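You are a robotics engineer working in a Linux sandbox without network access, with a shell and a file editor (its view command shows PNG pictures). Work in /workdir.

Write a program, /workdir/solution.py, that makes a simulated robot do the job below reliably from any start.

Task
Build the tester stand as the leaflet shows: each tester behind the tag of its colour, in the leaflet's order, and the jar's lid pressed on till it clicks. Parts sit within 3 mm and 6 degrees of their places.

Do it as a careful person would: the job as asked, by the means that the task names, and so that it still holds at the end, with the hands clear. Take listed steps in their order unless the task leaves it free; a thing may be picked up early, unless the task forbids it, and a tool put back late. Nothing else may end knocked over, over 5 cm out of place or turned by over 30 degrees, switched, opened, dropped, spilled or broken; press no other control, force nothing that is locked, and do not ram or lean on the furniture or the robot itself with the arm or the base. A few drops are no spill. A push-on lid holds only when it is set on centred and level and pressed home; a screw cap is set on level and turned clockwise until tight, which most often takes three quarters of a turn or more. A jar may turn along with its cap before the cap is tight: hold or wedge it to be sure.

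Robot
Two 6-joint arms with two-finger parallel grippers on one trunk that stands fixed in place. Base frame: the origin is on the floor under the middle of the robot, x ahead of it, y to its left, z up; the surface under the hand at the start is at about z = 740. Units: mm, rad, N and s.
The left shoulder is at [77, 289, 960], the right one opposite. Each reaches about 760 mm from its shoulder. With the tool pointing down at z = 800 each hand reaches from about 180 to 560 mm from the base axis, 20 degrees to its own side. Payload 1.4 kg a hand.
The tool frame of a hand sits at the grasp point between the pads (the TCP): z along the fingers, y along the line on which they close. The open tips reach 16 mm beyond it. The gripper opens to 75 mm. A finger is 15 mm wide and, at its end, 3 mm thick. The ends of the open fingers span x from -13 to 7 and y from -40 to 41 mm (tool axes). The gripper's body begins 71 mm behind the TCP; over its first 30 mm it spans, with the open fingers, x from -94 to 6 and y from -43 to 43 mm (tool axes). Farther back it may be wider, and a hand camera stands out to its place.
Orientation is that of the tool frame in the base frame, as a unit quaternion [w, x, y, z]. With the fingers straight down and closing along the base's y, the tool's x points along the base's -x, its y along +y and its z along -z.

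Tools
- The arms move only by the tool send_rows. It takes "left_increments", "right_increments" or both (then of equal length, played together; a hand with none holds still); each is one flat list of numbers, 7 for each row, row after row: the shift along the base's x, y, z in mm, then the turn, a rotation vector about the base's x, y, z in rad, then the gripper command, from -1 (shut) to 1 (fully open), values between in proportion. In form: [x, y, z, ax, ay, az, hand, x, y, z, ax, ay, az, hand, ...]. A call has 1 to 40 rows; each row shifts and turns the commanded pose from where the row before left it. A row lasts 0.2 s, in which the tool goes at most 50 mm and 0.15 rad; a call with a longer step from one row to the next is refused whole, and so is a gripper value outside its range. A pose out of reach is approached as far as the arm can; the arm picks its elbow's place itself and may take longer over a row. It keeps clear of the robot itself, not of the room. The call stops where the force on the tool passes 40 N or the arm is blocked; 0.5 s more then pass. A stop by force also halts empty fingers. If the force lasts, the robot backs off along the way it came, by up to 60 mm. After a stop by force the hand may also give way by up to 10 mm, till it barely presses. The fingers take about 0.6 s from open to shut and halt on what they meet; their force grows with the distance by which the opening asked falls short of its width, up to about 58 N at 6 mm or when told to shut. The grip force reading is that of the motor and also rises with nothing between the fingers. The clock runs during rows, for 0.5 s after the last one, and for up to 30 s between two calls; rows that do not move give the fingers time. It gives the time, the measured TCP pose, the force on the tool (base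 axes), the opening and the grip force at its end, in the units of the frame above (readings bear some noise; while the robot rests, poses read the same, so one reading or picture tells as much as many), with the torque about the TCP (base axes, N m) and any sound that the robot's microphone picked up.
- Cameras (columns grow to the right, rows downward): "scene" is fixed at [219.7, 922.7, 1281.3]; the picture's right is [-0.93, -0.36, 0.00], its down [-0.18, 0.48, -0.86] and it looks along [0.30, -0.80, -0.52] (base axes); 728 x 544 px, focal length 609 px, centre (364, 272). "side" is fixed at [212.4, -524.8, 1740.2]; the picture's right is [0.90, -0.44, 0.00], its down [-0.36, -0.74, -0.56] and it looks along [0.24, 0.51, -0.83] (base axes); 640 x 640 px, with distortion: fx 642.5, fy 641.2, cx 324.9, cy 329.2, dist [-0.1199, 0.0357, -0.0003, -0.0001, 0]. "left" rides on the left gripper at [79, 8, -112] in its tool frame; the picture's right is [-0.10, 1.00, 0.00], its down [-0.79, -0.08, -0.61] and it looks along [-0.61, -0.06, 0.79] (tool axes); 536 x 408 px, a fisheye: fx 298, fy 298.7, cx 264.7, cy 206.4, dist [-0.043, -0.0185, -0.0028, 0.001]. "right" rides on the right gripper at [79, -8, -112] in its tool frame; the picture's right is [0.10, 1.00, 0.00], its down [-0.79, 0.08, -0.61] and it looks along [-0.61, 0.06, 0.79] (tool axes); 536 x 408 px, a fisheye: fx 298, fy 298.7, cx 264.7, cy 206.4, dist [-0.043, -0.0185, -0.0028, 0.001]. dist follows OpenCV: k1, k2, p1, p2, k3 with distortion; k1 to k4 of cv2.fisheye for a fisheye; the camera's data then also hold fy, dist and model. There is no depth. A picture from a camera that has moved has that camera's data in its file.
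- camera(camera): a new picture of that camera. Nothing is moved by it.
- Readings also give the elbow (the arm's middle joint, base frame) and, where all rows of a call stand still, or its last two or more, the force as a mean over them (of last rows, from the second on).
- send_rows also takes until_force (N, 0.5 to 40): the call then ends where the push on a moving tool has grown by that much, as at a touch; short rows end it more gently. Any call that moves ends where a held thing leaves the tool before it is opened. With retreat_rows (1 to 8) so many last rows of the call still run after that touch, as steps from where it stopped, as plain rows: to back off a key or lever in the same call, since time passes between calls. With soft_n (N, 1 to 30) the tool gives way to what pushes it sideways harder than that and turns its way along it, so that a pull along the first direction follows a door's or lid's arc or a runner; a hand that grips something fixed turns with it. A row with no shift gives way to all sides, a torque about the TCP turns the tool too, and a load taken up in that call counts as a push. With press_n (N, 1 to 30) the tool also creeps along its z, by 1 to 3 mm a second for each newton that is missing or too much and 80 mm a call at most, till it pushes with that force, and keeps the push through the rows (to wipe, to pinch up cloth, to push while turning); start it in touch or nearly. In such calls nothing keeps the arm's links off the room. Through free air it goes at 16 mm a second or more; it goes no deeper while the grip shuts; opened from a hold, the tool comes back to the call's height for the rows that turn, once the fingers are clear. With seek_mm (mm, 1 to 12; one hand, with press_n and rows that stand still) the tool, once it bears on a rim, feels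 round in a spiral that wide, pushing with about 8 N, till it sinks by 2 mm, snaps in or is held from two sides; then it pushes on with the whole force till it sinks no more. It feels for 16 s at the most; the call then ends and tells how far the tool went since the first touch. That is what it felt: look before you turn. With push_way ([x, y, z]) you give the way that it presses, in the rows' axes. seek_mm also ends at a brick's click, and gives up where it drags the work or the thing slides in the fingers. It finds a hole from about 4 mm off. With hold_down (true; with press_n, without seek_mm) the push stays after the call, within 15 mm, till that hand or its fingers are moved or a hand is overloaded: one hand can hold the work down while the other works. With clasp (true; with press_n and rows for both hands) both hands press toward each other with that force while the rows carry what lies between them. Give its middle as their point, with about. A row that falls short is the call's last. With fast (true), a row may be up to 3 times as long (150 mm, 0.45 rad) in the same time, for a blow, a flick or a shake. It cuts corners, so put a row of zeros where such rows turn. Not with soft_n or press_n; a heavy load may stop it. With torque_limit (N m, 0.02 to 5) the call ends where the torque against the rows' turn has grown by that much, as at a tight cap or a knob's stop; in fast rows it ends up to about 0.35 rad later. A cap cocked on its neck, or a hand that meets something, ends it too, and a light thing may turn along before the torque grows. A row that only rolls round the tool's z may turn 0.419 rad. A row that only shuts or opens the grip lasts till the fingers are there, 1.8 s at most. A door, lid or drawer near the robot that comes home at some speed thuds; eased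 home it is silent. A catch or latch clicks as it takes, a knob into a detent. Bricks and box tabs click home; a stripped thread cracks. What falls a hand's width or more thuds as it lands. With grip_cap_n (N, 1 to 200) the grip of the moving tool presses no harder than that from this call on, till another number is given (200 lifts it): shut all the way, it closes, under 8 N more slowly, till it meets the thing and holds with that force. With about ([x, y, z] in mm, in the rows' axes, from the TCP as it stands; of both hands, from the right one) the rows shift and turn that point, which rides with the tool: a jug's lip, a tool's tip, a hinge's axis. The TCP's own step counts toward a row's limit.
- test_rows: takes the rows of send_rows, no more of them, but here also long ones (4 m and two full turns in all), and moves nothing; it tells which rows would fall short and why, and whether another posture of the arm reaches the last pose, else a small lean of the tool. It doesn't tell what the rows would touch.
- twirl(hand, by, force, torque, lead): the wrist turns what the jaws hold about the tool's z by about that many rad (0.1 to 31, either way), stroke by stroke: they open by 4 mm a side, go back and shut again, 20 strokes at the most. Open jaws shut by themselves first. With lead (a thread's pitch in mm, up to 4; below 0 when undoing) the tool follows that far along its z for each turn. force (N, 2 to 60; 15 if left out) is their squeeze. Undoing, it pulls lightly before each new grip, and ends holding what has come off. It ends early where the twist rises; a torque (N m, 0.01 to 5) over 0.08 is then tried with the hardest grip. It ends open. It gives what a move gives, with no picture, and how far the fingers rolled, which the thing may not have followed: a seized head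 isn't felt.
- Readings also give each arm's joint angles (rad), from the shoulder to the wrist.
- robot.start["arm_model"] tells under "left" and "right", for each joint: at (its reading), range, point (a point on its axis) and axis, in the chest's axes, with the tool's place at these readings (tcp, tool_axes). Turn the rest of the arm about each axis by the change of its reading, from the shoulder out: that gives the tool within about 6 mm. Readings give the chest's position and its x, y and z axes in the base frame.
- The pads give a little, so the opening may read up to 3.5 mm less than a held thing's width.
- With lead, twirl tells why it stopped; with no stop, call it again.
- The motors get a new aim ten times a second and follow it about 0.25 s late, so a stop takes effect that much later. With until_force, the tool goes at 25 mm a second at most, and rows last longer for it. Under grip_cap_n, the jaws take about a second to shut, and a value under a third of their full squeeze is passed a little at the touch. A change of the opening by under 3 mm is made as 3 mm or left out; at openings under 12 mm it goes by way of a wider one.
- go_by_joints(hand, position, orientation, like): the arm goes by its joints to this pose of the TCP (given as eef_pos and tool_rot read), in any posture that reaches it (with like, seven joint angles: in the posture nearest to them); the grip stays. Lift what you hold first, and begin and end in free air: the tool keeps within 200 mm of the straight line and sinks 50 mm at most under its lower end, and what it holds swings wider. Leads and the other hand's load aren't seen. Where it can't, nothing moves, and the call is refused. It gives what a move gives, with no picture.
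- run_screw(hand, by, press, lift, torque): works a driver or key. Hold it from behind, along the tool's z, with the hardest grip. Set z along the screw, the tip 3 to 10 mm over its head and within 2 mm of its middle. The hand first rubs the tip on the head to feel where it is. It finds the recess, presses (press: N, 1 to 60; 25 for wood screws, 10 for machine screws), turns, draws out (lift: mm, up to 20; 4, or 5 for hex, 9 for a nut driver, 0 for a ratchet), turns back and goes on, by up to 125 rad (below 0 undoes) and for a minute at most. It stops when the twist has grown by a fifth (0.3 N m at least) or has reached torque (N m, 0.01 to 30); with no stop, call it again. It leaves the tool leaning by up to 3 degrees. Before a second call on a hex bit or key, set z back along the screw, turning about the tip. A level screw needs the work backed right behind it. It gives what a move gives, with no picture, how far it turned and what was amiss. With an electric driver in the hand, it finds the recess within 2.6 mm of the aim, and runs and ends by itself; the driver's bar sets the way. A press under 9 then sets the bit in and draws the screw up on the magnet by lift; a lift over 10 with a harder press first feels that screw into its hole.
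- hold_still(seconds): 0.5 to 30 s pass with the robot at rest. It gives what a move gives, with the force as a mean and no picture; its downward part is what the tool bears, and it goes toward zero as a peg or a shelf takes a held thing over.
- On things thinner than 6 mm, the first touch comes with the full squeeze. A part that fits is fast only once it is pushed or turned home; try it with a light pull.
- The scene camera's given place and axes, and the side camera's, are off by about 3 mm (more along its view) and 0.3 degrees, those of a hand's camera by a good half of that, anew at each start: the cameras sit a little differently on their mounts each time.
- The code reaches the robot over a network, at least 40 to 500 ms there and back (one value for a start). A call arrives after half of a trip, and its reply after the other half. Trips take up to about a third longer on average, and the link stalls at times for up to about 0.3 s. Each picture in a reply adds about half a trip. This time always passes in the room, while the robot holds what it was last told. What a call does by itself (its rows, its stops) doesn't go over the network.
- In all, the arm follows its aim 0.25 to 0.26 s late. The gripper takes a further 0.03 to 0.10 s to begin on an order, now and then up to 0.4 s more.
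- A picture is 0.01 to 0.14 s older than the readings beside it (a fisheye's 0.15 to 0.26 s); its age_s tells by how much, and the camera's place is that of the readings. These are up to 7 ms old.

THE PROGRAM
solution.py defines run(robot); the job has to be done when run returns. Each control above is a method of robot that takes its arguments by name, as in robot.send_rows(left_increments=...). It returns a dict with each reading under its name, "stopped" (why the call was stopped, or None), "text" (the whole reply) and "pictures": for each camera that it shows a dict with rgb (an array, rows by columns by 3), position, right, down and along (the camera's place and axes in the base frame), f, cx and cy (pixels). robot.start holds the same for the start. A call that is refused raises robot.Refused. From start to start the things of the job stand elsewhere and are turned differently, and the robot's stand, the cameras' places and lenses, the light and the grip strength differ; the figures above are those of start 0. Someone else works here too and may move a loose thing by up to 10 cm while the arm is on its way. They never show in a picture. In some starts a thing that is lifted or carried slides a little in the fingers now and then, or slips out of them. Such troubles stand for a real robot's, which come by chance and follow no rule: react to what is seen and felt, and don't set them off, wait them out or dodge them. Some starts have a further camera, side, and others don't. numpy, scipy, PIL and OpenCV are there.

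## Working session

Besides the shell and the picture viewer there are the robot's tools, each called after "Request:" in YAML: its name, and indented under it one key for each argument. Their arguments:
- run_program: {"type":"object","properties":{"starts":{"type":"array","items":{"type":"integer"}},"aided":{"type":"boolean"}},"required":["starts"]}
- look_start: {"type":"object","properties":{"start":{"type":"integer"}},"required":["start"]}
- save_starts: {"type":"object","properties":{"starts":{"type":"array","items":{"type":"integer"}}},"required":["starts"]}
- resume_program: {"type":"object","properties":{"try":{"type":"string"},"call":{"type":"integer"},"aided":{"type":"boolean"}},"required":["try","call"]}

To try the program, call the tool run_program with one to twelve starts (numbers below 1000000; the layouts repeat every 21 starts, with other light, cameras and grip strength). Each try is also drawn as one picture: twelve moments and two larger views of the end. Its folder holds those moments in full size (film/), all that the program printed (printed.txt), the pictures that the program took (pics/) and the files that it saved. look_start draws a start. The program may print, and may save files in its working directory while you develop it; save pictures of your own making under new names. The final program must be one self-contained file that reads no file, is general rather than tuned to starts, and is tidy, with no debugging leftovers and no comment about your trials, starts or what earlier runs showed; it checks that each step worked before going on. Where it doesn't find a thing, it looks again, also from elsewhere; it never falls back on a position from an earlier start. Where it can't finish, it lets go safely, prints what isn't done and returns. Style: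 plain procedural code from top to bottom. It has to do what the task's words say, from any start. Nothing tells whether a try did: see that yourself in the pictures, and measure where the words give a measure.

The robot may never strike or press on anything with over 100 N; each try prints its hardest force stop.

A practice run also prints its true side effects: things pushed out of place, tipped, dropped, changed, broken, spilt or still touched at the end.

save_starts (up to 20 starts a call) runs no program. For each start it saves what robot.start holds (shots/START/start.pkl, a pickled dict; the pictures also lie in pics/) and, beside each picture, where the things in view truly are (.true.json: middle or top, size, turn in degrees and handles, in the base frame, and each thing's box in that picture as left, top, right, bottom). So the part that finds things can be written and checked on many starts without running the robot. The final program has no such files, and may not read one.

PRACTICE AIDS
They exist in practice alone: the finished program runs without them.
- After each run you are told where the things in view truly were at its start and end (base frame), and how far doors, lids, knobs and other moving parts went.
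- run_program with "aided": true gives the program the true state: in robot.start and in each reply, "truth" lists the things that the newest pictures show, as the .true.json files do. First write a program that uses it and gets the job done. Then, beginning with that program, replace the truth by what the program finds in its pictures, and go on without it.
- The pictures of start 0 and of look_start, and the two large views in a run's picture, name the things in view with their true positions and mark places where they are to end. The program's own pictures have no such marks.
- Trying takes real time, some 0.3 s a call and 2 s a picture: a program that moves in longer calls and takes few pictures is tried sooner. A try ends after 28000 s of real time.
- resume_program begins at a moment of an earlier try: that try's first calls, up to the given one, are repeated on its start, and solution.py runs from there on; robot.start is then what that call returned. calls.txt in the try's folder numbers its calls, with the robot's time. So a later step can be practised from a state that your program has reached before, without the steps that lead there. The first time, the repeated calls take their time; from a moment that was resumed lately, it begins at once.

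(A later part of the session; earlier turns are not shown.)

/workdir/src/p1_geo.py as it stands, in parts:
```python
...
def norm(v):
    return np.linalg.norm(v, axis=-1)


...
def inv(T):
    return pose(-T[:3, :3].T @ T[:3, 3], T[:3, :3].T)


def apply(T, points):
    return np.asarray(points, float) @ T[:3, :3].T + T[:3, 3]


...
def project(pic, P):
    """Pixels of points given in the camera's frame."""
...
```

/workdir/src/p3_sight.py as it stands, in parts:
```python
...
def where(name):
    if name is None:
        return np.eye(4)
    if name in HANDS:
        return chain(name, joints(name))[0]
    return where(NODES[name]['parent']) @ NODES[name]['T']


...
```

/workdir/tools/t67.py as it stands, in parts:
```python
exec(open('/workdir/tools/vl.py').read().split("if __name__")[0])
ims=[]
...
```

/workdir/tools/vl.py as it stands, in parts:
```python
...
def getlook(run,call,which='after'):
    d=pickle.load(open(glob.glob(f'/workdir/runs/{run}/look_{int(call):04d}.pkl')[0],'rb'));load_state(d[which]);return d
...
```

```bash
cd /workdir && cat src/p5_find.py src/p9_job.py
```

```text
# ---------------------------------------------------------- finding things

STOCK = {
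    'left tray': {'side 1': (-55, 45, 90), 'side 2': (-55, 88, 90), 'board': (0, 0, 0)},
    'right tray': {
        'tester purple': (-70, 0, 0), 'tester red': (0, 0, 0), 'tester green': (70, 0, 0),
        'tester orange': (-70, 60, 0), 'tester yellow': (0, 60, 0), 'tester blue': (70, 60, 0),
        'tag red': (-70, -114, 0), 'tag green': (0, -114, 0), 'tag orange': (70, -114, 0),
        'tag yellow': (-70, -154, 0), 'tag purple': (0, -154, 0), 'tag blue': (70, -154, 0)}}
SOCKET_FLOOR, TRAY_FLOOR = 8.0, 6.0
ROUND, PLATES = ('tester', 'cup', 'jar', 'lid'), ('side', 'board', 'tag')
LEANS = dict(step=[35, -35, 90, -90, 150, 180], tester=[70, 90, 110], cup=[90], jar=[90], lid=[25])


def kind_of(name):
    return name.split()[0]


def declare_things():
    """Makes a node for each thing; none of them is found yet."""
    for name in ('right tray', 'left tray', 'plinth', 'jar', 'lid', 'cup', 'step 1', 'step 2'):
        put(name, None, shift(z=TABLE), on_surface(1, 1))
        NODES[name].update(lost=True, seen=False)
    for tray, parts in STOCK.items():
        for name, (x, y, yaw) in parts.items():
            put(name, tray, shift(x, y, SOCKET_FLOOR) @ turn(z=yaw), spread(0.4, 0.4, 0.2, 0.3, 0.3, 0.3), True)


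def map_cells(points):
    """The columns and rows of points on a map of the table with 2 mm to a cell."""
    return np.clip((points[..., :2] + (0, 560)) / 2, 0, (499, 639)).astype(np.int32)


def map_values(field, points):
    cells = map_cells(points)
    return field[cells[..., 1], cells[..., 0]]


def relief(name):
    """A map of the height of all that stands on the table, but for one thing."""
    heights = np.full((640, 500), TABLE, np.float32)
    solids = [apply(W, skin(solid)) for form, W in on_table(name) for solid in form['solids']]
    for points in sorted(solids, key=lambda points: points[:, 2].max()):
        cv2.fillConvexPoly(heights, cv2.convexHull(map_cells(points)), points[:, 2].max())
    return heights


def resting(name, posture, spots, heights):
    """Shifts that bring a thing in some posture to rest on the heights at these spots."""
    points = apply(posture, NODES[name]['shape']['skin'])
    return np.c_[spots, (map_values(heights, spots[:, None] + points[:, :2]) - points[:, 2]).max(1)]


def over(name, points, margin=0.0):
    """Which points of the table lie under a thing."""
    local, form = apply(inv(where(name)), np.c_[points, np.full(len(points), TABLE)]), NODES[name]['shape']
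    return ((local > form['low'] - margin) & (local < form['high'] + margin))[:, :2].all(1)


def may_have_fallen(name):
    return NODES[name]['seen'] and name not in ('plinth', *STOCK)


def floor_under(points, name):
    """What a thing would be on at these points: a tray, the plinth, the table (None), or 'taken'."""
    floors, fallen = np.where(points[:, 0] < LEAFLET, None, 'taken'), may_have_fallen(name)
    for thing in [thing for thing in things() if name not in lineage(thing) and lineage(thing)[-1] not in HANDS]:
        if thing in STOCK or (thing == 'plinth' and fallen):
            floors[over(thing, points) & (floors != 'taken')] = 'taken' if name in ('plinth', *STOCK) else thing
        elif not fallen or kind_of(thing) == kind_of(name) or 'plinth' not in lineage(thing):
            floors[over(thing, points, 0 if fallen else 10)] = 'taken'
    return floors


def alone(name, floor):
    """The scenery with nothing but a thing on its floor."""
    return {key: (NODES[key]['shape'], where(key)) for key in family(name) + [floor] * (floor in things())}


def breadth(name):
    """Turns the x axis into the one that a part topples about, and y into the way in which it falls."""
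    return turn(z=0 if kind_of(name) in ('board', 'tag', 'step') else 90)


def postures(name):
    """The ways in which a thing may rest, about its middle. Those that look alike stay as they were."""
    kind, leans = kind_of(name), [0]
    if may_have_fallen(name):
        leans += [20, 45, 70, 90, -20, -45, -70, -90] if kind in PLATES else LEANS[kind]
    yaws = np.arange(-180, 180, 5 if NODES[name]['shape']['high'][0] > 100 else 10)
    if name in STOCK or kind in ('board', 'tag'):
        yaws = np.arange(-120, -59, 5) if name in STOCK else yaw_of(where(name)) + yaws[abs(yaws) < 90]
    return [turn(z=yaw) @ breadth(name) @ turn(x=lean) @ inv(breadth(name)) @ shift(z=-middle_of(name)[2])
            for lean in leans for yaw in (yaws if lean or kind not in ROUND else [0])]


def tint_of(pic):
    """By how much (log) the colours of a picture differ from the paints."""
    C, pixels = where(pic['node']), RNG.random((800, 2)) * pic['rgb'].shape[1::-1]
    depth, colour, _ = cast(scenery().values(), C[:3, 3], sight_line(pic, pixels) @ C[:3, :3].T)
    known = in_picture(pic, pixels) & (depth > 150) & (colour != PAINT['wall']).any(1)
    change = log_colour(colours_at(pic, 1.5, pixels)) - log_colour(colour)
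    return np.median(np.vstack([change[known], np.zeros(3)]), 0)


def unexplained(pic):
    """A mask of the pixels that show none of the known parts."""
    mask, to_camera = np.ones(pic['rgb'].shape[:2], np.uint8), inv(where(pic['node']))
    for form, W in on_table('plinth', *STOCK):
        for points in (apply(to_camera @ W, skin(solid)) for solid in form['solids']):
            if (points[:, 2] > 0.3 * norm(points)).all():
                cv2.fillConvexPoly(mask, cv2.convexHull(project(pic, points).astype(np.int32)), 0)
    return mask


def paint_scores(pic, name, moves, tint, mask):
    """How well the colours of a thing's faces fit (up to 1) when it is shifted by each of the moves."""
    C, form, W = where(pic['node']), NODES[name]['shape'], where(name)
    rays = unit(apply(W, RNG.uniform(form['low'], form['high'], (40, 3))) - C[:3, 3])
    depth, colour, item = cast([(form, W)], C[:3, 3], rays)
    pixels = project(pic, ((depth[:, None] * rays)[item == 0] + moves[:, None]) @ C[:3, :3])
    change = log_colour(colours_at(pic, 1.5, pixels)) - log_colour(colour[item == 0]) - tint
    shade = change.mean(-1, keepdims=True)
    column, row = np.clip(pixels.astype(int), 0, np.subtract(mask.shape[::-1], 1)).transpose(2, 0, 1)
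    likeness = np.exp(-norm(shade / 0.7) ** 2 - norm((change - shade) / 0.35) ** 2) * mask[row, column]
    return likeness.sum(1) / max(1, (item == 0).sum())


def guesses(pic, name, centre, reach, heights):
    """Likely poses of a thing within a box, best first, by a coarse match of its edges and colours."""
    form, C, tint, mask = NODES[name]['shape'], where(pic['node']), tint_of(pic), unexplained(pic)
    step = np.clip(norm(form['high'] - form['low']) / 28, 3.5, 9)
    grid = np.meshgrid(*(np.arange(c - r, c + r + 1, step) for c, r in zip(centre, reach)))
    grid = np.stack(grid, -1).reshape(-1, 2)
    floors, rays = floor_under(grid, name), np.c_[grid, map_values(heights, grid) + 15] - C[:3, 3]
    shown = in_picture(pic, project(pic, rays @ C[:3, :3]), -30) & (unit(rays) @ C[:3, 2] > 0.4) & (floors != 'taken')
    if kind_of(name) in ROUND:
        shown &= cast(scenery().values(), C[:3, 3], unit(rays))[0] > norm(rays) - 20
    tiles = (grid - grid[0]) // (0.4 * np.median(norm(rays))) @ [1, 100] + 0.5 * floors.astype(bool)
    memory, found, ways = remember(), [], postures(name)
    for tile, posture in itertools.product(np.unique(tiles[shown]), ways):
        mine = shown & (tiles == tile)
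        spots = resting(name, posture, grid[mine], heights)
        middle = spots[norm(spots - spots.mean(0)).argmin()]
        NODES[name].update(parent=None, T=pose(middle) @ posture, lost=False)
        s = edge_samples(dict(pic, wide=True), family(name), alone(name, floors[mine][0]), 4.0)
        if len(s['item']) >= 8:
            s = subset(s, np.argsort(-s['sure'] * RNG.random(len(s['sure'])))[:90])
            points = (apply(inv(C), s['point']) + ((spots - middle) @ C[:3, :3])[:, None]).astype(np.float32)
            pixels = project(pic, points)
            blur = float(np.clip(round(0.7 * step * pic['f'] / norm(middle - C[:3, 3])), 1.5, 7))
            score = edge_scores(pic, s, pixels, blur) * in_picture(pic, pixels).mean(1)
            top = np.argsort(-score)[:100 if may_have_fallen(name) else 12]
            if may_have_fallen(name):
                lofty = np.clip((spots[top, 2] - TABLE - 25) / 150, 0, 0.25)
                score[top] *= (1 - lofty) * min(1, s['sure'].sum() / 25) ** 0.5
                score[top] *= 0.3 + paint_scores(pic, name, spots[top] - middle, tint, mask)
            found += [(score[k], pose(spots[k]) @ posture) for k in top if score[k] > 0.25]
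    restore(memory)
    best = []
    for _, W in sorted(found, key=lambda guess: -guess[0])[:2000]:
        if len(best) < 6 + len(ways) / 40 and all(max(np.divide(apart(W, V), (3 * step, 20))) > 1 for V in best):
            best.append(W)
    return best


def try_guess(pic, name, W, cov=None):
    """Fits a thing from a guess, and leaves the filter as it was.

    The outcome tells how well it fits, how sure the find is, the pose with its spread, and the filter's state.
    """
    memory, outcome, fallen = remember(), dict(share=0.0, sure=0.0), may_have_fallen(name)
    doubt = spread(6, 6, 6, 8, 8, 6) if fallen else on_surface(6, 4)
    for _ in range(2 if cov is None else 1):
        restore(memory)
        floor = holder_of(name) or floor_under(apply(W, [middle_of(name)])[:, :2], name)[0]
        if floor == 'taken':
            return outcome
        put(name, floor, inv(where(floor)) @ W, in_own_frame(name, W, doubt) if cov is None else cov + np.eye(6) * 1e-4)
        NODES[name].update(lost=False, seen=True)
        share, W = fit(pic, family(name), 0.3), where(name)
        if share < 0.3:
            break
    points = skin_of(name)
    afloat = floor not in HANDS and (points[:, 2] - map_values(relief(name), points)).min() > 12
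    share *= points[:, 2].min() > TABLE - 8 and not afloat
    shown = len(edge_samples(pic, family(name), scenery())['item'])
    whole = len(edge_samples(dict(pic, wide=True), family(name), alone(name, floor))['item'])
    states = NODES[name]['states']
    needed = max(0.65 * whole, 50 if cov is None or not fallen else 28)
    outcome.update(share=share, sure=share * min(1, shown / needed), edges=shown,
                   pose=W, cov=BELIEF['cov'][states, states], state=remember())
    restore(memory)
    log('   guess', name, apply(W, middle_of(name)).round(), np.degrees(np.arccos(0.999999 * W[2, 2])).round(), yaw_of(W).round(), round(share, 2), shown, whole)
    return outcome


def turn_if_reversed(pic, name):
    """A step or the plinth looks nearly the same when turned round; this keeps the better way."""
    if kind_of(name) not in ('plinth', 'step') or (inv(where(name)) @ where(pic['node']))[2, 3] < 50:
        return False
    ahead, reverse = (try_guess(pic, name, where(name) @ turn(z=yaw)) for yaw in (0, 180))
    if reverse['sure'] > max(ahead['sure'], 0.6):
        restore(reverse['state'])
    return reverse['sure'] > max(ahead['sure'], 0.6)


def merit_of(outcome):
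    return outcome['share'] * outcome['edges'] ** 0.15


def accept(pic, name, outcomes):
    """Keeps the best find that is sure enough. Less is asked of a tester: its glass hides edges, its colour tells."""
    sound = [outcome for outcome in outcomes if outcome['sure'] > (0.66 if kind_of(name) == 'tester' else 0.78)]
    if sound:
        restore(max(sound, key=merit_of)['state'])
        turn_if_reversed(pic, name)


def hunting_grounds(name):
    """The middle and the half size of the parts of the table where a thing is looked for, in turn."""
    x, y, *reach = {'right tray': (590, -220, 100, 170), 'left tray': (560, 420, 100, 170),
                    'plinth': (500, 100, 130, 180)}.get(name, (420, 380, 190, 200))
    if name not in ('plinth', *STOCK) and kind_of(name) != 'step':
        tray = 'left tray' if name == 'cup' or name in STOCK['left tray'] else 'right tray'
        (x, y), reach = where(tray)[:2, 3], (170, 150)
    grounds = [(*where(name)[:2, 3], 140, 140)] * NODES[name]['seen'] + [(x, y, *reach)]
    grounds += [(480, band, 280, 220) for band in sorted((-320, 80, 480), key=lambda band: abs(band - y))]
    return np.reshape(grounds, (-1, 2, 2))


def look_at_spot(spot, half, stay):
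    camera = min(HANDS, key=lambda hand: norm(spot - ARM[hand]['base']) + 1000 * bool(held(hand)))
    watch(camera, spot + list(itertools.product((-half, 0, half), (-half, 0, half), [0])), stay=stay, slant=1.2)
    return look(camera)


def search(pic, name, centre, reach, checked):
    """Searches a picture for a lost thing. A doubtful find, or one that may have fallen, needs a second look."""
    heights, outcomes = cv2.erode(relief(name), np.ones((5, 5))), []
    for W in [where(name)] * NODES[name]['seen'] + guesses(pic, name, centre, reach, heights):
        outcomes.append(try_guess(pic, name, W))
        if outcomes[-1]['sure'] > 0.88 and not may_have_fallen(name):
            break
    if not may_have_fallen(name):
        accept(pic, name, outcomes)
    hints = sorted((outcome for outcome in outcomes if outcome['share'] > 0.64), key=lambda hint: -merit_of(hint))
    spots = [apply(hint['pose'], middle_of(name)) for hint in hints]
    for spot in spots[:2]:
        if NODES[name]['lost'] and sum(norm(spot - earlier) < 15 for earlier in checked) < 2:
            checked.append(spot)
            pic = look_at_spot(spot, 45, -1)
            accept(pic, name, [try_guess(pic, name, hint['pose'], hint['cov']) for hint in hints])


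def find(name):
    """Looks for a lost thing with the fixed cameras, and with a hand's from several places."""
    for hand in HANDS:
        room = gap(arm_balls(hand, joints(hand)), unknown())
        if room < 15:
            glide(hand, shift(z=25 - room) @ where(hand))
    views, checked = [(0, 0), *ROBOT['fixed'], (-0.6, -0.4), (0.3, 0.6), (0.3, -0.6)], []
    if kind_of(name) not in ROUND and not may_have_fallen(name):
        views.sort(key=lambda view: view not in ROBOT['fixed'])
    for (centre, reach), view in itertools.product(hunting_grounds(name), views):
        if view in ROBOT['fixed']:
            pic = look(view)
        else:
            pic = look_at_spot(np.r_[centre + view * reach, TABLE + 15], 90, -1 if any(view) else 0.03)
        search(pic, name, centre, reach, checked)
        if not NODES[name]['lost']:
            return


def find_lost(*needed):
    """Finds these things and what they stand on, where they are lost."""
    for name in [link for name in needed for link in lineage(name)[::-1]]:
        if NODES[name]['lost']:
            find(name)
        if NODES[name]['lost']:
            raise Trouble(f'the {name} cannot be found')


def expect(camera, name, leeway=10):
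    """Looks at a thing; if it, or what it stands on, has gone by more than leeway (mm), the plan is void."""
    before, pic, root = NODES[name]['T'], look(camera, name, SHIFTS), lineage(name)[-1]
    if turn_if_reversed(pic, name):
        raise Trouble(f'the {name} lies the other way round')
    if UNSEEN < pic['share'][name] < 0.5:
        NODES[root if root in pic['astray'] else name]['lost'] = root not in HANDS
        raise Trouble(f'the {name} is not where it was')
    if apart(before, NODES[name]['T'])[0] > leeway:
        raise Trouble(f'the {name} has shifted')


# ----------------------------------------------------------------- the job

def build(hand, name):
    """Puts one part in its place, starting again from wherever a trouble leaves it."""
    for attempt in range(10):
        find_lost(BASES[name], name)
        try:
            take(hand, name, min(attempt, 3))
            insert(hand, name, attempt > 0)
            release(hand, name)
            return
        except Trouble as why:
            log('TROUBLE', why)
            print(f'Trying again, as {why}.')
    raise Trouble(f'the {name} could not be put in its place')


def survey():
    for name in [name for name, node in NODES.items() if node['lost']]:
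        find(name)


def inspect():
    """Looks over the finished stand, and puts right the loose parts that have left their places."""
    points = apply(where('plinth'), list(itertools.product((-84, 0, 84), (-40, 45), (40, 100))))
    for hand in HANDS:
        watch(hand, points, stay=0)
    unsteady_frame(2)
    pics = [look(hand) for hand in HANDS]
    for name, hand, _, _ in build_order():
        if kind_of(name) in ('tag', 'tester', 'cup'):
            seen = max(fit(pic, [name]) for pic in pics)
            log('inspect', name, round(seen, 2))
            if seen < 0.5 and not sits(hand, name):
                build(hand, name)


def withdraw():
    """Sets down whatever is still held and takes the hands clear."""
    for hand in HANDS:
        try:
            if held(hand):
                set_down(hand, hand, held(hand))
            park(hand)
        except (Trouble, ROBOT['link'].Refused) as why:
            print(f'The {hand} hand could not be taken clear: {why}.')


def run(robot):
    connect(robot)
    declare_things()
    left_to_do = ['plinth', *BASES, 'last check']
    try:
        survey()
        bring_plinth()
        left_to_do.remove('plinth')
        for name, hand, _, _ in build_order():
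            build(hand, name)
            left_to_do.remove(name)
        inspect()
        print('The tester stand is built.')
    except (Trouble, robot.Refused, np.linalg.LinAlgError) as why:
        print(f'Stopped, as {why}. Not done: {", ".join(left_to_do)}.')
    withdraw()
```

```bash
cd /workdir && S=440 python tools/vl.py 054_start93 576:cup 582:cup 586:cup 592:cup 601:cup 605:cup; cat tools/vl.py
```

```text
# vl.py RUN call[:name[:zoom]] ...  -> viz/v.png ; raw crop beside overlay crop
exec(open('/workdir/tools/lib.py').read())
def getlook(run,call,which='after'):
    d=pickle.load(open(glob.glob(f'/workdir/runs/{run}/look_{int(call):04d}.pkl')[0],'rb'));load_state(d[which]);return d
def crop(pic,name,size=int(os.environ.get("S",420)),zoom=None,names=None):
    C=where(pic['node']);f=NODES[name]['shape'];px=project(pic,apply(inv(C)@where(name),f['skin']));c=(px.min(0)+px.max(0))/2
    w=zoom or max(50,(px.max(0)-px.min(0)).max()*1.5);k=size/w;o=c-w/2
    M=np.array([[k,0,-k*o[0]],[0,k,-k*o[1]]]);raw=cv2.warpAffine(pic['rgb'][...,::-1],M,(size,size),flags=cv2.INTER_CUBIC)
    raw=(255*(raw/255.)**.8).astype(np.uint8);im=raw.copy()
    s=edge_samples(pic,names or things(),scenery(),2);d,q=find_edges(pic,s,2)
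    for u,dd,qq in zip(s['pixel'],d,q):cv2.circle(im,tuple(np.round((u-o)*k*16).astype(int)),16,(0,255,0) if qq>0 and abs(dd)<1 else (0,0,255),-1,cv2.LINE_AA,4)
    if pic.get('model')=='fisheye':raw,im=raw[::-1,::-1],im[::-1,::-1]
    return np.ascontiguousarray(np.vstack([raw,im]))
if __name__=='__main__':
    ims=[]
    for a in sys.argv[2:]:
        a=a.split(':');d=getlook(sys.argv[1],a[0]);name=(a[1] if len(a)>1 and a[1] else d['wanted'][0]).replace('_',' ')
        im=crop(dict(d['pic']),name,zoom=float(a[2]) if len(a)>2 else None);cv2.putText(im,a[0],(4,16),0,.55,(255,255,255));ims.append(im)
    cv2.imwrite('/workdir/viz/v.png',np.hstack(ims))
```

View /workdir/viz/v.png

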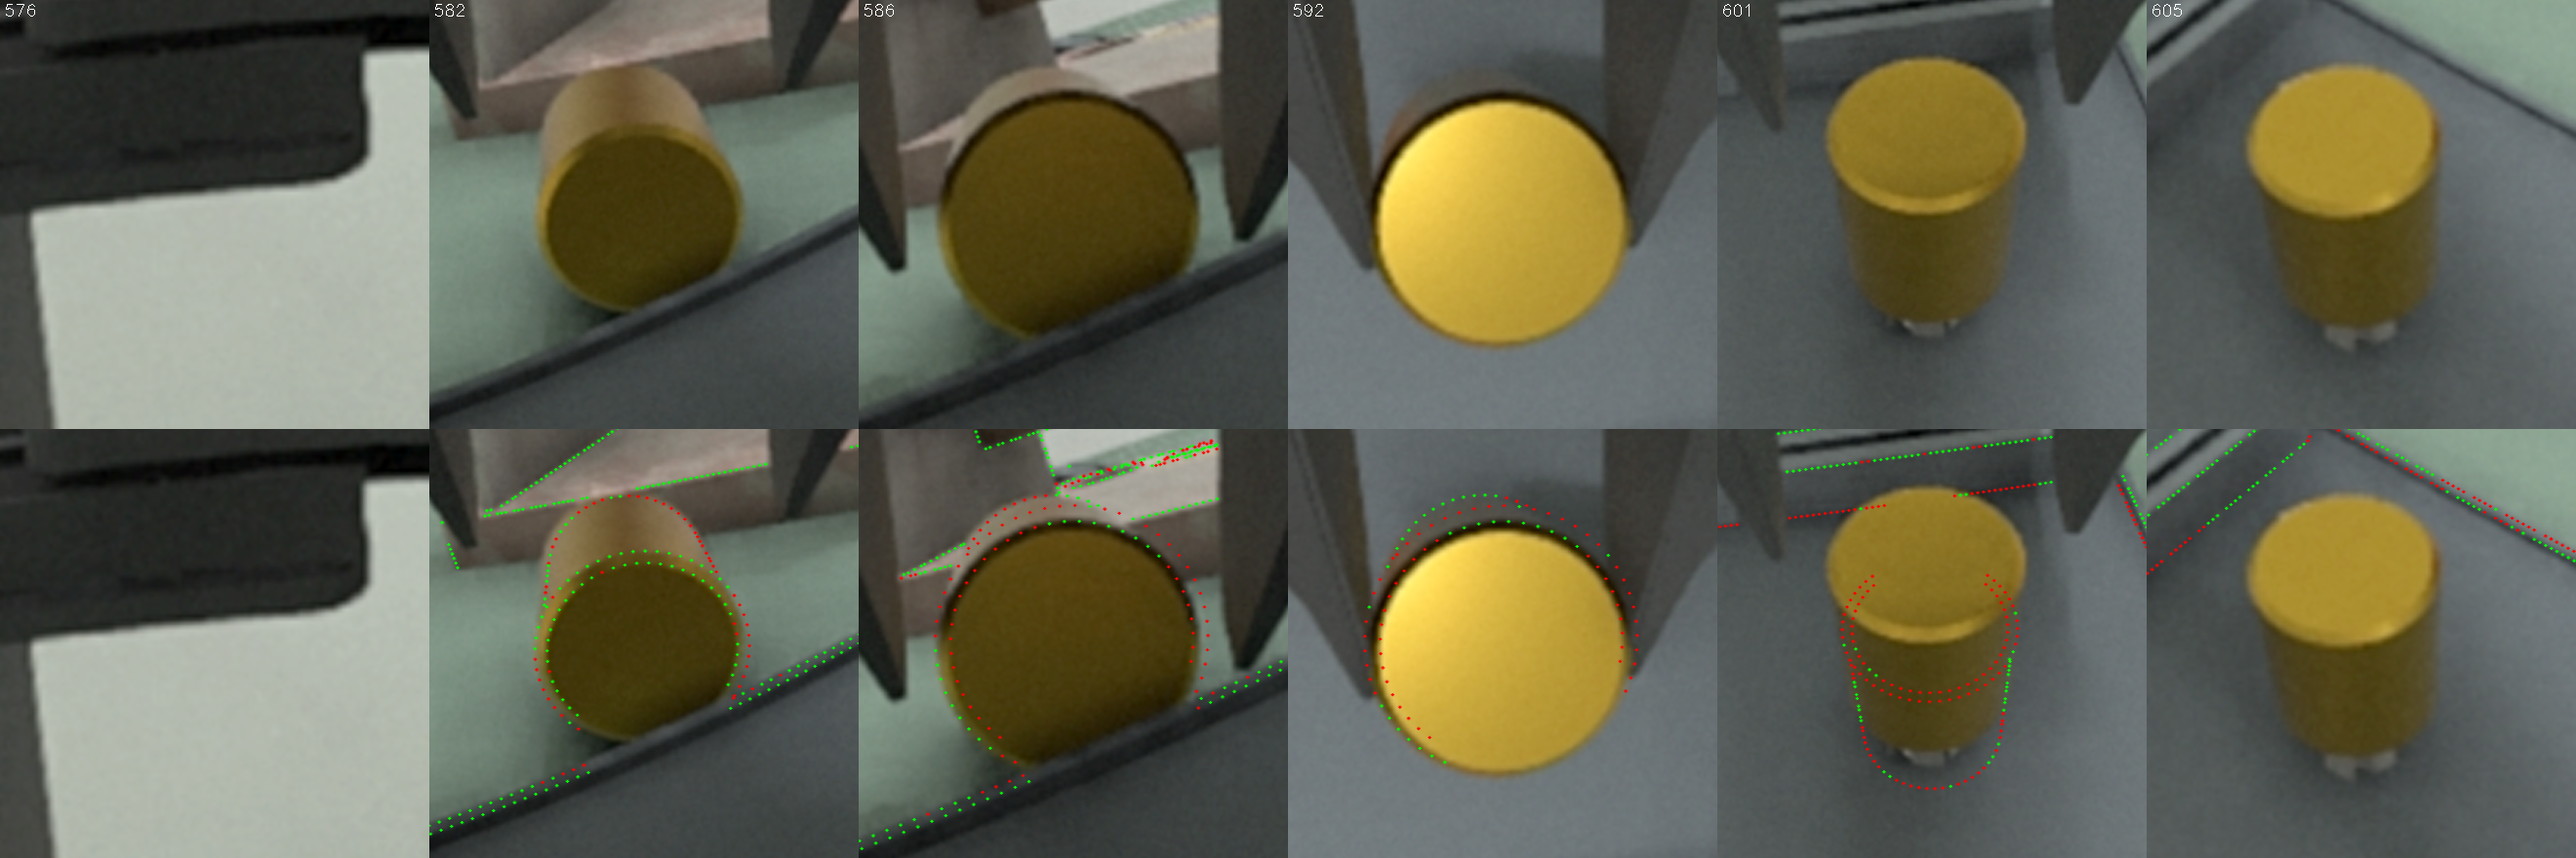

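```bash
cd /workdir && cat > tools/t70.py <<'E'
exec(open('/workdir/tools/vl.py').read().split("if __name__")[0])
ims=[]
for c in (552,556,562,566,574,576,579):
    d=getlook('054_start93',c);pic=dict(d['pic'])
    C=where(pic['node']);p=project(pic,apply(inv(C),np.array([[506,215,760.]])))[0]
    w=130*pic['f']/norm(C[:3,3]-(506,215,760));size=360;k=size/w;o=p-w/2
    M=np.array([[k,0,-k*o[0]],[0,k,-k*o[1]]]);raw=cv2.warpAffine(pic['rgb'][...,::-1],M,(size,size),flags=cv2.INTER_CUBIC)
    if pic.get('model')=='fisheye':raw=np.ascontiguousarray(raw[::-1,::-1])
    cv2.putText(raw,str(c),(4,16),0,.55,(255,255,255));ims.append(raw)
ims.append(ims[0]*0)
cv2.imwrite('/workdir/viz/v.png',np.vstack([np.hstack(ims[:4]),np.hstack(ims[4:])]))
E
python tools/t70.py; cat src/p6_plan.py
```

```text
# ------------------------------------------------------- places and grasps

SLOT_FLOOR, WELL_FLOOR, TAG_FLOOR, TESTER_FLOOR = 8.0, 11.0, 7.0, 4.0


def build_order():
    """The leaflet's steps: the part, the hand, what it goes into and its place there."""
    jobs = [('side 1', 'left', 'plinth', shift(95, 28, SLOT_FLOOR)),
            ('side 2', 'left', 'plinth', shift(-95, 28, SLOT_FLOOR)),
            ('step 1', 'left', 'plinth', shift(0, -7, SLOT_FLOOR + 42)),
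            ('step 2', 'left', 'plinth', shift(0, 43, SLOT_FLOOR + 76)),
            ('board', 'left', 'plinth', shift(0, 78, SLOT_FLOOR + 127))]
    for kind, y, z in (('tag', -16.2, TAG_FLOOR), ('tester', 7, TESTER_FLOOR)):
        jobs += [(f'{kind} {colour}', 'right', f'step {2 - k // 3}', shift(58 * (k % 3 - 1), y, z))
                 for k, colour in enumerate(COLOURS)]
    return jobs + [('cup', 'left', 'plinth', shift(-84, -65, WELL_FLOOR)),
                   ('jar', 'right', 'plinth', shift(84, -65, WELL_FLOOR)),
                   ('lid', 'right', 'jar', shift(z=36))]


BASES = {name: base for name, _, base, _ in build_order()}
PLACES = {name: place for name, _, _, place in build_order()}
FRAME = ('side 1', 'side 2', 'step 1', 'step 2', 'board')
WIDTH = dict(side=20, step=48, board=4, tag=36, tester=18, cup=40, jar=40, lid=42)
PICK_ROOM, PLACE_ROOM = 15, 9


# How each kind of part enters its seat: the corner that leads, the tilt about
# x and y that puts it lowest, how far from the rim it is aimed, the depth.
ENTRY = dict(
    side=((4, 60), (-3, 6), (-3, -3.5), 20 - SLOT_FLOOR),
    step=((95, 0), (0, 3), (0, -1), 14),
    board=((0, -2), (8, 0), (0, 3.5), 28),
    tag=((18, 1.5), (-12, 5), (-3.5, -3.5), 16 - TAG_FLOOR),
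    tester=((0, -12.4), (10, 0), (0, 4.5), 16 - TESTER_FLOOR),
    cup=((20, 0), (0, 6), (-5, 0), 20 - WELL_FLOOR),
    jar=((0, 20), (-6, 0), (0, -5), 20 - WELL_FLOOR),
    lid=((0, 20), (-6, 0), (0, 4), 6))


def frame_lean():
    """By how much (rad) the sides lean along the plinth."""
    return np.mean([rotvec(NODES[name]['T'][:3, :3])[1] for name in FRAME[:2]])


def sway(name):
    """How far (mm) a part of the frame moves along the plinth as the sides lean by one rad."""
    return PLACES[name][2, 3] - SLOT_FLOOR if name in FRAME else 0.0


def frame_play(name):
    return 0.08 * sway(name)


def seat_of(name):
    """Where a part goes, with the things that carry it as they stand."""
    return where(BASES[name]) @ shift(x=sway(name) and sway(name) * frame_lean()) @ PLACES[name]


def entry_pose(name, height, tilted=1.0, inside=1.0):
    """The part on its way in, with its leading corner at a height over the seat's floor."""
    corner, tilt, inset, _ = ENTRY[kind_of(name)]
    return (seat_of(name) @ shift(*np.add(corner, np.multiply(inset, inside)), height)
            @ turn(*np.multiply(tilt, tilted)) @ shift(*np.negative(corner)))


def ideal_seat(name):
    return where(name) if name == 'plinth' else ideal_seat(BASES[name]) @ PLACES[name]


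def grasps(kind):
    """Tool poses in a part's frame, each with a cost."""
    if kind == 'side':
        return [(shift(0, 50, z) @ pointing(heading, tilt), abs(z - 108) / 10 + abs(tilt - 30) / 10)
                for heading in (0, 180) for z in (108, 122, 136) for tilt in range(20, 71, 10)]
    if kind == 'step':
        return [(turn(z=heading) @ shift(x, 0, z) @ pointing(0, tilt), (abs(x) + abs(tilt - 15) + z - 19) / 10)
                for heading in (0, 180) for x in (-20, 0) for z in (19, 22.5) for tilt in (-10, 0, 15, 25, 35)]
    if kind == 'board':
        return [(turn(z=heading) @ shift(x, 0, 48) @ pointing(0, tilt), abs(x) / 15 + abs(tilt - 10) / 10)
                for heading in (0, 180) for x in (0, 20, 40, 60) for tilt in (0, 4, 8, 13, 20)]
    if kind == 'tag':
        return [(shift(z=28) @ pointing(heading, tilt), abs(tilt - 20) / 10)
                for heading in (90, -90) for tilt in (0, 10, 20, 30, 40, 50)]
    height, best = dict(tester=(73.5, 25), cup=(48, 20), jar=(31, 15), lid=(18.5, 0))[kind]
    return [(shift(x=-2 - tilt / 10 if kind == 'lid' else -3, z=min(height, 81 - tilt / 4)) @ pointing(0, tilt),
             abs(tilt - best) / 10) for tilt in range(0, 61, 10)]


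# Where a part that lies flat is pinched: across and up in its face, the way
# across which the fingers close (0 is up) and the width. HALF is half its thickness.
PINCHES = dict(
    side=[(50, 100, 90, 20), (50, 125, 90, 20), (-35, 28, 0, 56)],
    step=[(x, 8, 0, 16) for x in (-45, 45)], board=[(x, 30, 0, 60) for x in (-60, 0, 60)],
    tag=[(0, 21, 90, 36), (0, 9, 90, 36), (-8, 15, 0, 30), (8, 15, 0, 30)],
    tester=[(0, 61, 90, 18), (0, 36, 90, 25), (0, 20, 90, 25)],
    cup=[(0, 38, 90, 38), (0, 26, 90, 38), (0, 14, 90, 38)], jar=[(0, 24, 90, 40), (0, 11, 90, 40)])
HALF = dict(side=4, step=24, board=2, tag=1.4, tester=12.4, cup=19, jar=20)
# Where a plate is held by its faces: across and up, and how the fingers are turned from pointing to its foot.
EDGES = dict(
    side=[(-46, 20, -90), (-46, 14, -135), (-20, 14, 180), (20, 14, 180), (46, 14, 135), (46, 30, 90), (46, 60, 90)],
    step=[(u, v, angle + tilt) for u in (-70, -45, 45, 70)
          for v, angle in ((19, 0), (-3, 180)) for tilt in (-25, 0, 25)],
    board=[(side * u, v, side * angle) for side in (-1, 1)
           for u, v, angle in ((98, 35, 90), (96, 48, 45), (96, 20, 135), (50, 12, 180), (0, 12, 180), (70, 48, 0))],
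    tag=[(side * u, v, side * angle) for side in (-1, 1)
         for u, v, angle in ((0, -5, 180), (8, -3, 135), (20, -3, 135), (22, 6, 90), (22, 24, 90), (8, 35, 0))])


def floor_grasps(name):
    """Grasps, with their widths, on a part that lies flat. The tips end just over the floor.

    A round part can also be taken from a little to one side.
    """
    kind, found, (x, y) = kind_of(name), [], where(name)[2, :2]
    top = np.degrees(np.arctan2(y, x)) * (kind in ROUND)
    faces = [(90, roll) for roll in (0, 14, -14, 28, -28)] if kind in ROUND else [(90, 0), (-90, 0)]
    for (u, v, way, width), (face, roll), flip, tilt in itertools.product(
            PINCHES.get(kind, []), faces, (0, 180), (-35, -20, 0, 20, 35, 45)):
        angles = np.radians([tilt, roll])
        depth = (HALF[kind] - 2.5 - abs(np.sin(angles)) @ (6, width / 2 + 8)) / np.cos(angles).prod()
        T = turn(z=top + roll) @ breadth(name) @ shift(u, 0, v) @ turn(x=face) @ pointing(way + flip, tilt)
        if depth > 1.5 or not roll:
            found.append((T @ shift(z=min(depth, 13.5) - 15.5), width))
    return found


def can_stand(name, grasp):
    """Whether a part can be set on its foot from a grasp."""
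    return kind_of(name) not in PLATES and gap(hand_balls('left', shift(z=TABLE) @ grasp, 50), []) > -2


def face_grasps(name):
    return [(breadth(name) @ shift(u, 0, v) @ turn(y=angle) @ pointing(flip, 0), 2 * HALF[kind_of(name)])
            for u, v, angle in EDGES.get(kind_of(name), []) for flip in (0, 180)]


def well_grasps():
    """Grasps on a step that has no room beside it: one finger, or both, go into its wells."""
    walls = [(0, -14, 0, 20), (0, 21, 0, 6), (-29, 7, 90, 36), (29, 7, 90, 36)]
    return [(shift(x, y, 9) @ pointing(heading + flip, tilt) @ shift(z=-15), width)
            for x, y, heading, width in walls for flip in (0, 180) for tilt in (10, 20, 30)]


def backed_off(T, mm):
    """A tool pose drawn back, half along the fingers and half upward, but not across them."""
    return T @ shift(*mm * unit((UP - T[:3, 2]) @ T[:3, :3] * (1, 0, 1)))


def merit(hand, T, opening, items):
    """How comfortably the hand reaches a pose: below zero, it does not."""
    heading = np.degrees(np.arctan2(-T[0, 1], T[1, 1]))
    off = abs(wrap(heading - bearing(hand, T[:3, 3])))
    if off > 125 or T[2, 2] > 0.3:
        return -100.0
    q, miss = solve(hand, T)
    if miss > 22:
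        return -30 - miss
    (back, back_miss), (lifted, lift_miss) = solve(hand, backed_off(T, 30), q), solve(hand, shift(z=25) @ T, q)
    free = min(slack(hand, posture) for posture in (q, back, lifted))
    balls = np.vstack([arm_balls(hand, *stage, False) for stage in ((back, opening), (q, opening), (q, opening - 8))])
    tips = (balls[:, :3] - T[:3, 3]) @ T[:3, 2] > -5
    room = min(gap(balls[~tips], items, 14) - 3, 3 * gap(balls[tips], items, 4))
    strain = 0.7 * miss + 0.1 * (back_miss + lift_miss) + 8 * max(0, 0.9 - back[2], 0.9 - q[2]) + off / 100
    return min(room, 60 * free, 10) + 2 * min(room, 0) - strain


def best_turn(hand, name, poses, grasp, opening):
    """The merit of holding a part at some poses with a grasp, and the turn that a round one gets for it."""
    kind, items, best = kind_of(name), obstacles(name), (-1000.0, 0.0)
    ahead = bearing(hand, poses[0][:3, 3]) - yaw_of(poses[0] @ grasp @ turn(y=180))
    for spin in ahead + np.arange(-120, 121, 12) if kind in ROUND and poses[0][2, 2] > 0.7 else [0.0]:
        worst = 100.0
        for W in poses:
            if worst > best[0]:
                worst = min(worst, merit(hand, W @ turn(z=spin) @ grasp, opening, items))
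        best = max(best, (worst, spin))
    return best


def picking(hand, name, W, grasp, width):
    return best_turn(hand, name, [W], grasp, width + PICK_ROOM)


def approach(hand, name, grasp, width):
    """The merit of a grasp on a part where it is, the spin for it, and how the tool is best set off from it.

    In a tight spot the tool keeps to one side, and a loose part comes to it as the fingers close.
    """
    options = []
    for side in (0, 1, -1):
        aside = shift(0, 4 * side, -2.5 * abs(side)) @ turn(x=6 * side)
        ease, spin = picking(hand, name, where(name), grasp @ aside, width)
        options.append((ease - 4 * abs(side), spin, aside))
        if NODES[name]['socket'] or not -70 < options[0][0] < -2:
            break
    return max(options, key=lambda option: option[0])


def placing(hand, name, grasp):
    poses = [seat_of(name), entry_pose(name, min(12, ENTRY[kind_of(name)][3]))]
    return best_turn(hand, name, poses, grasp, WIDTH[kind_of(name)] + PLACE_ROOM)


def onward_grasps(hand, name):
    """The grasps that suit a part's place, best first."""
    options = [(placing(hand, name, grasp)[0] - cost, grasp) for grasp, cost in grasps(kind_of(name))]
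    return [(grasp, WIDTH[kind_of(name)]) for _, grasp in sorted(options, key=lambda option: -option[0])[:3]]


def all_round(holds):
    return [(turn(z=spin) @ grasp, width) for grasp, width in holds for spin in range(0, 360, 45)]


def hands_apart(holds):
    """The room (mm) between the hands at their holds on a part."""
    return ball_gap(*(hand_balls(hand, grasp, width + PICK_ROOM) for hand, (grasp, width) in holds.items()))


def choose_grasp(hand, name, daring):
    """The merit and the way of the best grasp for both picking and placing a part; daring shuffles the choice."""
    options = []
    for grasp, cost in grasps(kind_of(name)):
        at_pick, spin, aside = approach(hand, name, grasp, WIDTH[kind_of(name)])
        at_place = placing(hand, name, grasp)[0] if at_pick > -30 else -50
        score = min(at_pick, at_place) + 0.2 * max(at_pick, at_place) - cost + daring * RNG.normal()
        options.append((score, min(at_pick, at_place), hand, turn(z=spin) @ grasp, aside, WIDTH[kind_of(name)]))
    return max(options, key=lambda option: option[0])[1:]


def choose_rescue(placer, name, daring):
    """The hand and the hold that are best for just lifting a part from where it lies.

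    On a round part that cannot be stood up from it, the hold has to leave room for the other hand.
    """
    kind, options, takers = kind_of(name), [], all_round(onward_grasps(placer, name))
    holds = [(grasp, WIDTH[kind], cost) for grasp, cost in grasps(kind)]
    if where(name)[2, 2] < 0.9:
        holds += [(grasp, width, 0) for grasp, width in floor_grasps(name) + face_grasps(name)]
    elif kind == 'step':
        holds += [(grasp, width, 4 * (width != 20)) for grasp, width in well_grasps()]
    for hand, (grasp, width, cost) in itertools.product(HANDS, holds):
        ease, spin, aside = approach(hand, name, grasp, width)
        if ease < -30:
            continue
        score = ease - cost - 3 * (where(name) @ grasp)[2, 2] + daring * RNG.normal()
        if can_stand(name, grasp):
            score += 3
        elif kind in ROUND:
            score += 2 * min(0, max(hands_apart({hand: (grasp, width), other(hand): hold}) for hold in takers) - 15)
        options.append((score, hand, turn(z=spin) @ grasp, aside, width))
    if not options:
        NODES[name]['lost'] = True
        raise Trouble(f'the {name} lies out of reach')
    log('rescue', round(max(option[0] for option in options), 1))
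    return max(options, key=lambda option: option[0])[1:]


def room_map(name, height):
    """A map of how far (mm) the table is clear, up to its edge, of all that is higher than a height."""
    free = np.zeros((640, 500), np.uint8)
    free[10:-10, 60:358] = relief(name)[10:-10, 60:358] < height + 1.5
    return 2 * (cv2.distanceTransform(free, cv2.DIST_L2, 5) - cv2.distanceTransform(1 - free, cv2.DIST_L2, 5))


def free_places(hand, name):
    """Poses on the table or a tray that are clear of all else, the handiest for a hand first."""
    field, heights = room_map(name, TABLE + TRAY_FLOOR), relief(name)
    yaws, places = (0,) if kind_of(name) in ROUND else range(-180, 180, 15), []
    for angle, r, yaw in itertools.product(range(-75, 76, 5), range(240, 481, 20), yaws):
        W = shift(*ARM[hand]['base'][:2]) @ turn(z=angle) @ shift(x=r) @ turn(z=yaw)
        points = apply(W, NODES[name]['shape']['skin'])
        room = min(map_values(field, points).min(), points[:, 0].min() - 200, 45)
        if room > 12:
            W[2, 3] = map_values(heights, W[:2, 3])
            places.append((room - abs(r - 380) / 10 - norm(W[:2, 3] - where(name)[:2, 3]) / 30, W))
    return [W for _, W in sorted(places, key=lambda place: -place[0])]


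def choose_place(holder, hand, name):
    """Where a held part can be stood so that a hand can take it on to its place."""
    onward, best = onward_grasps(hand, name), (-20.0, None)
    for W in free_places(hand, name)[:40 if kind_of(name) in ROUND else 600]:
        ease = picking(holder, name, W, inv(NODES[name]['T']), ARM[holder]['hold'])[0]
        if ease > best[0]:
            ease = min(ease, max(picking(hand, name, W, *hold)[0] for hold in onward))
            best = max(best, (ease, W), key=lambda option: option[0])
        if best[0] > 4:
            break
    if best[1] is None:
        raise Trouble(f'there is no room to set the {name} down')
    return best[1]


def meeting_merit(name, W, holds):
    """How well both hands, the giver first, reach their holds on a part at a pose in the air."""
    items, clouds = obstacles(), []
    worst = gap(np.insert(apply(W, NODES[name]['shape']['skin']), 3, 1.0, axis=1), items) - 35
    for hand, (grasp, width) in holds.items():
        T, opening = W @ grasp, width + PICK_ROOM
        worst = min(worst, merit(hand, T, opening, items + [(NODES[name]['shape'], W)] * len(clouds)))
        if worst < -10:
            return worst
        clouds.append([arm_balls(hand, solve(hand, backed_off(T, mm))[0], opening, False) for mm in (0, 20, 55)])
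        worst = min(worst, gap(clouds[-1][0], items) - 30)
    return min(worst, *(2 * ball_gap(a, b) - 8 for a, b in itertools.product(*clouds)))


def meeting(name, giver, given, taken):
    """The merit of the best pose in the air for passing a part from one hold to another, and that pose."""
    holds, handy = {giver: given, other(giver): taken}, 0
    if hands_apart(holds) < 4:
        return -100.0, None
    turns = Rotation.random(3000, random_state=RNG).as_matrix()
    for hand, (grasp, _) in holds.items():
        inward = -1 if hand == 'left' else 1
        handy += turns @ grasp[:3, 2] @ (0.4, 0.6 * inward, -0.7) + turns @ grasp[:3, 1] @ (-0.2 * inward, 0.25, 0)
    poses = [pose(RNG.uniform((310, -120, 900), (430, 160, 1060)), R) @ shift(*-taken[0][:3, 3])
             for R in turns[np.argsort(-handy)[:30]]]
    return max(((meeting_merit(name, W, holds), W) for W in poses), key=lambda option: option[0])


def next_hand_over(hand, name):
    """The pose and the hold for passing a part on, so that in the end a hand has a grasp for its place."""
    giver, onward, options = holder_of(name), onward_grasps(hand, name), []
    holds = all_round(onward) if kind_of(name) in ROUND else face_grasps(name) if giver == hand else onward
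    for hold in holds:
        ease, W = meeting(name, giver, (inv(NODES[name]['T']), ARM[giver]['hold']), hold)
        if giver == hand and ease > -6 and not can_stand(name, hold[0]):
            ease = min(ease, meeting(name, other(hand), hold, onward[0])[0] - 2)
        options.append((ease, W, hold))
    ease, W, hold = max(options, key=lambda option: option[0])
    log('meeting', [round(option[0]) for option in options])
    if ease < -6:
        raise Trouble(f'the hands cannot pass the {name} between them')
    return W, *hold
```

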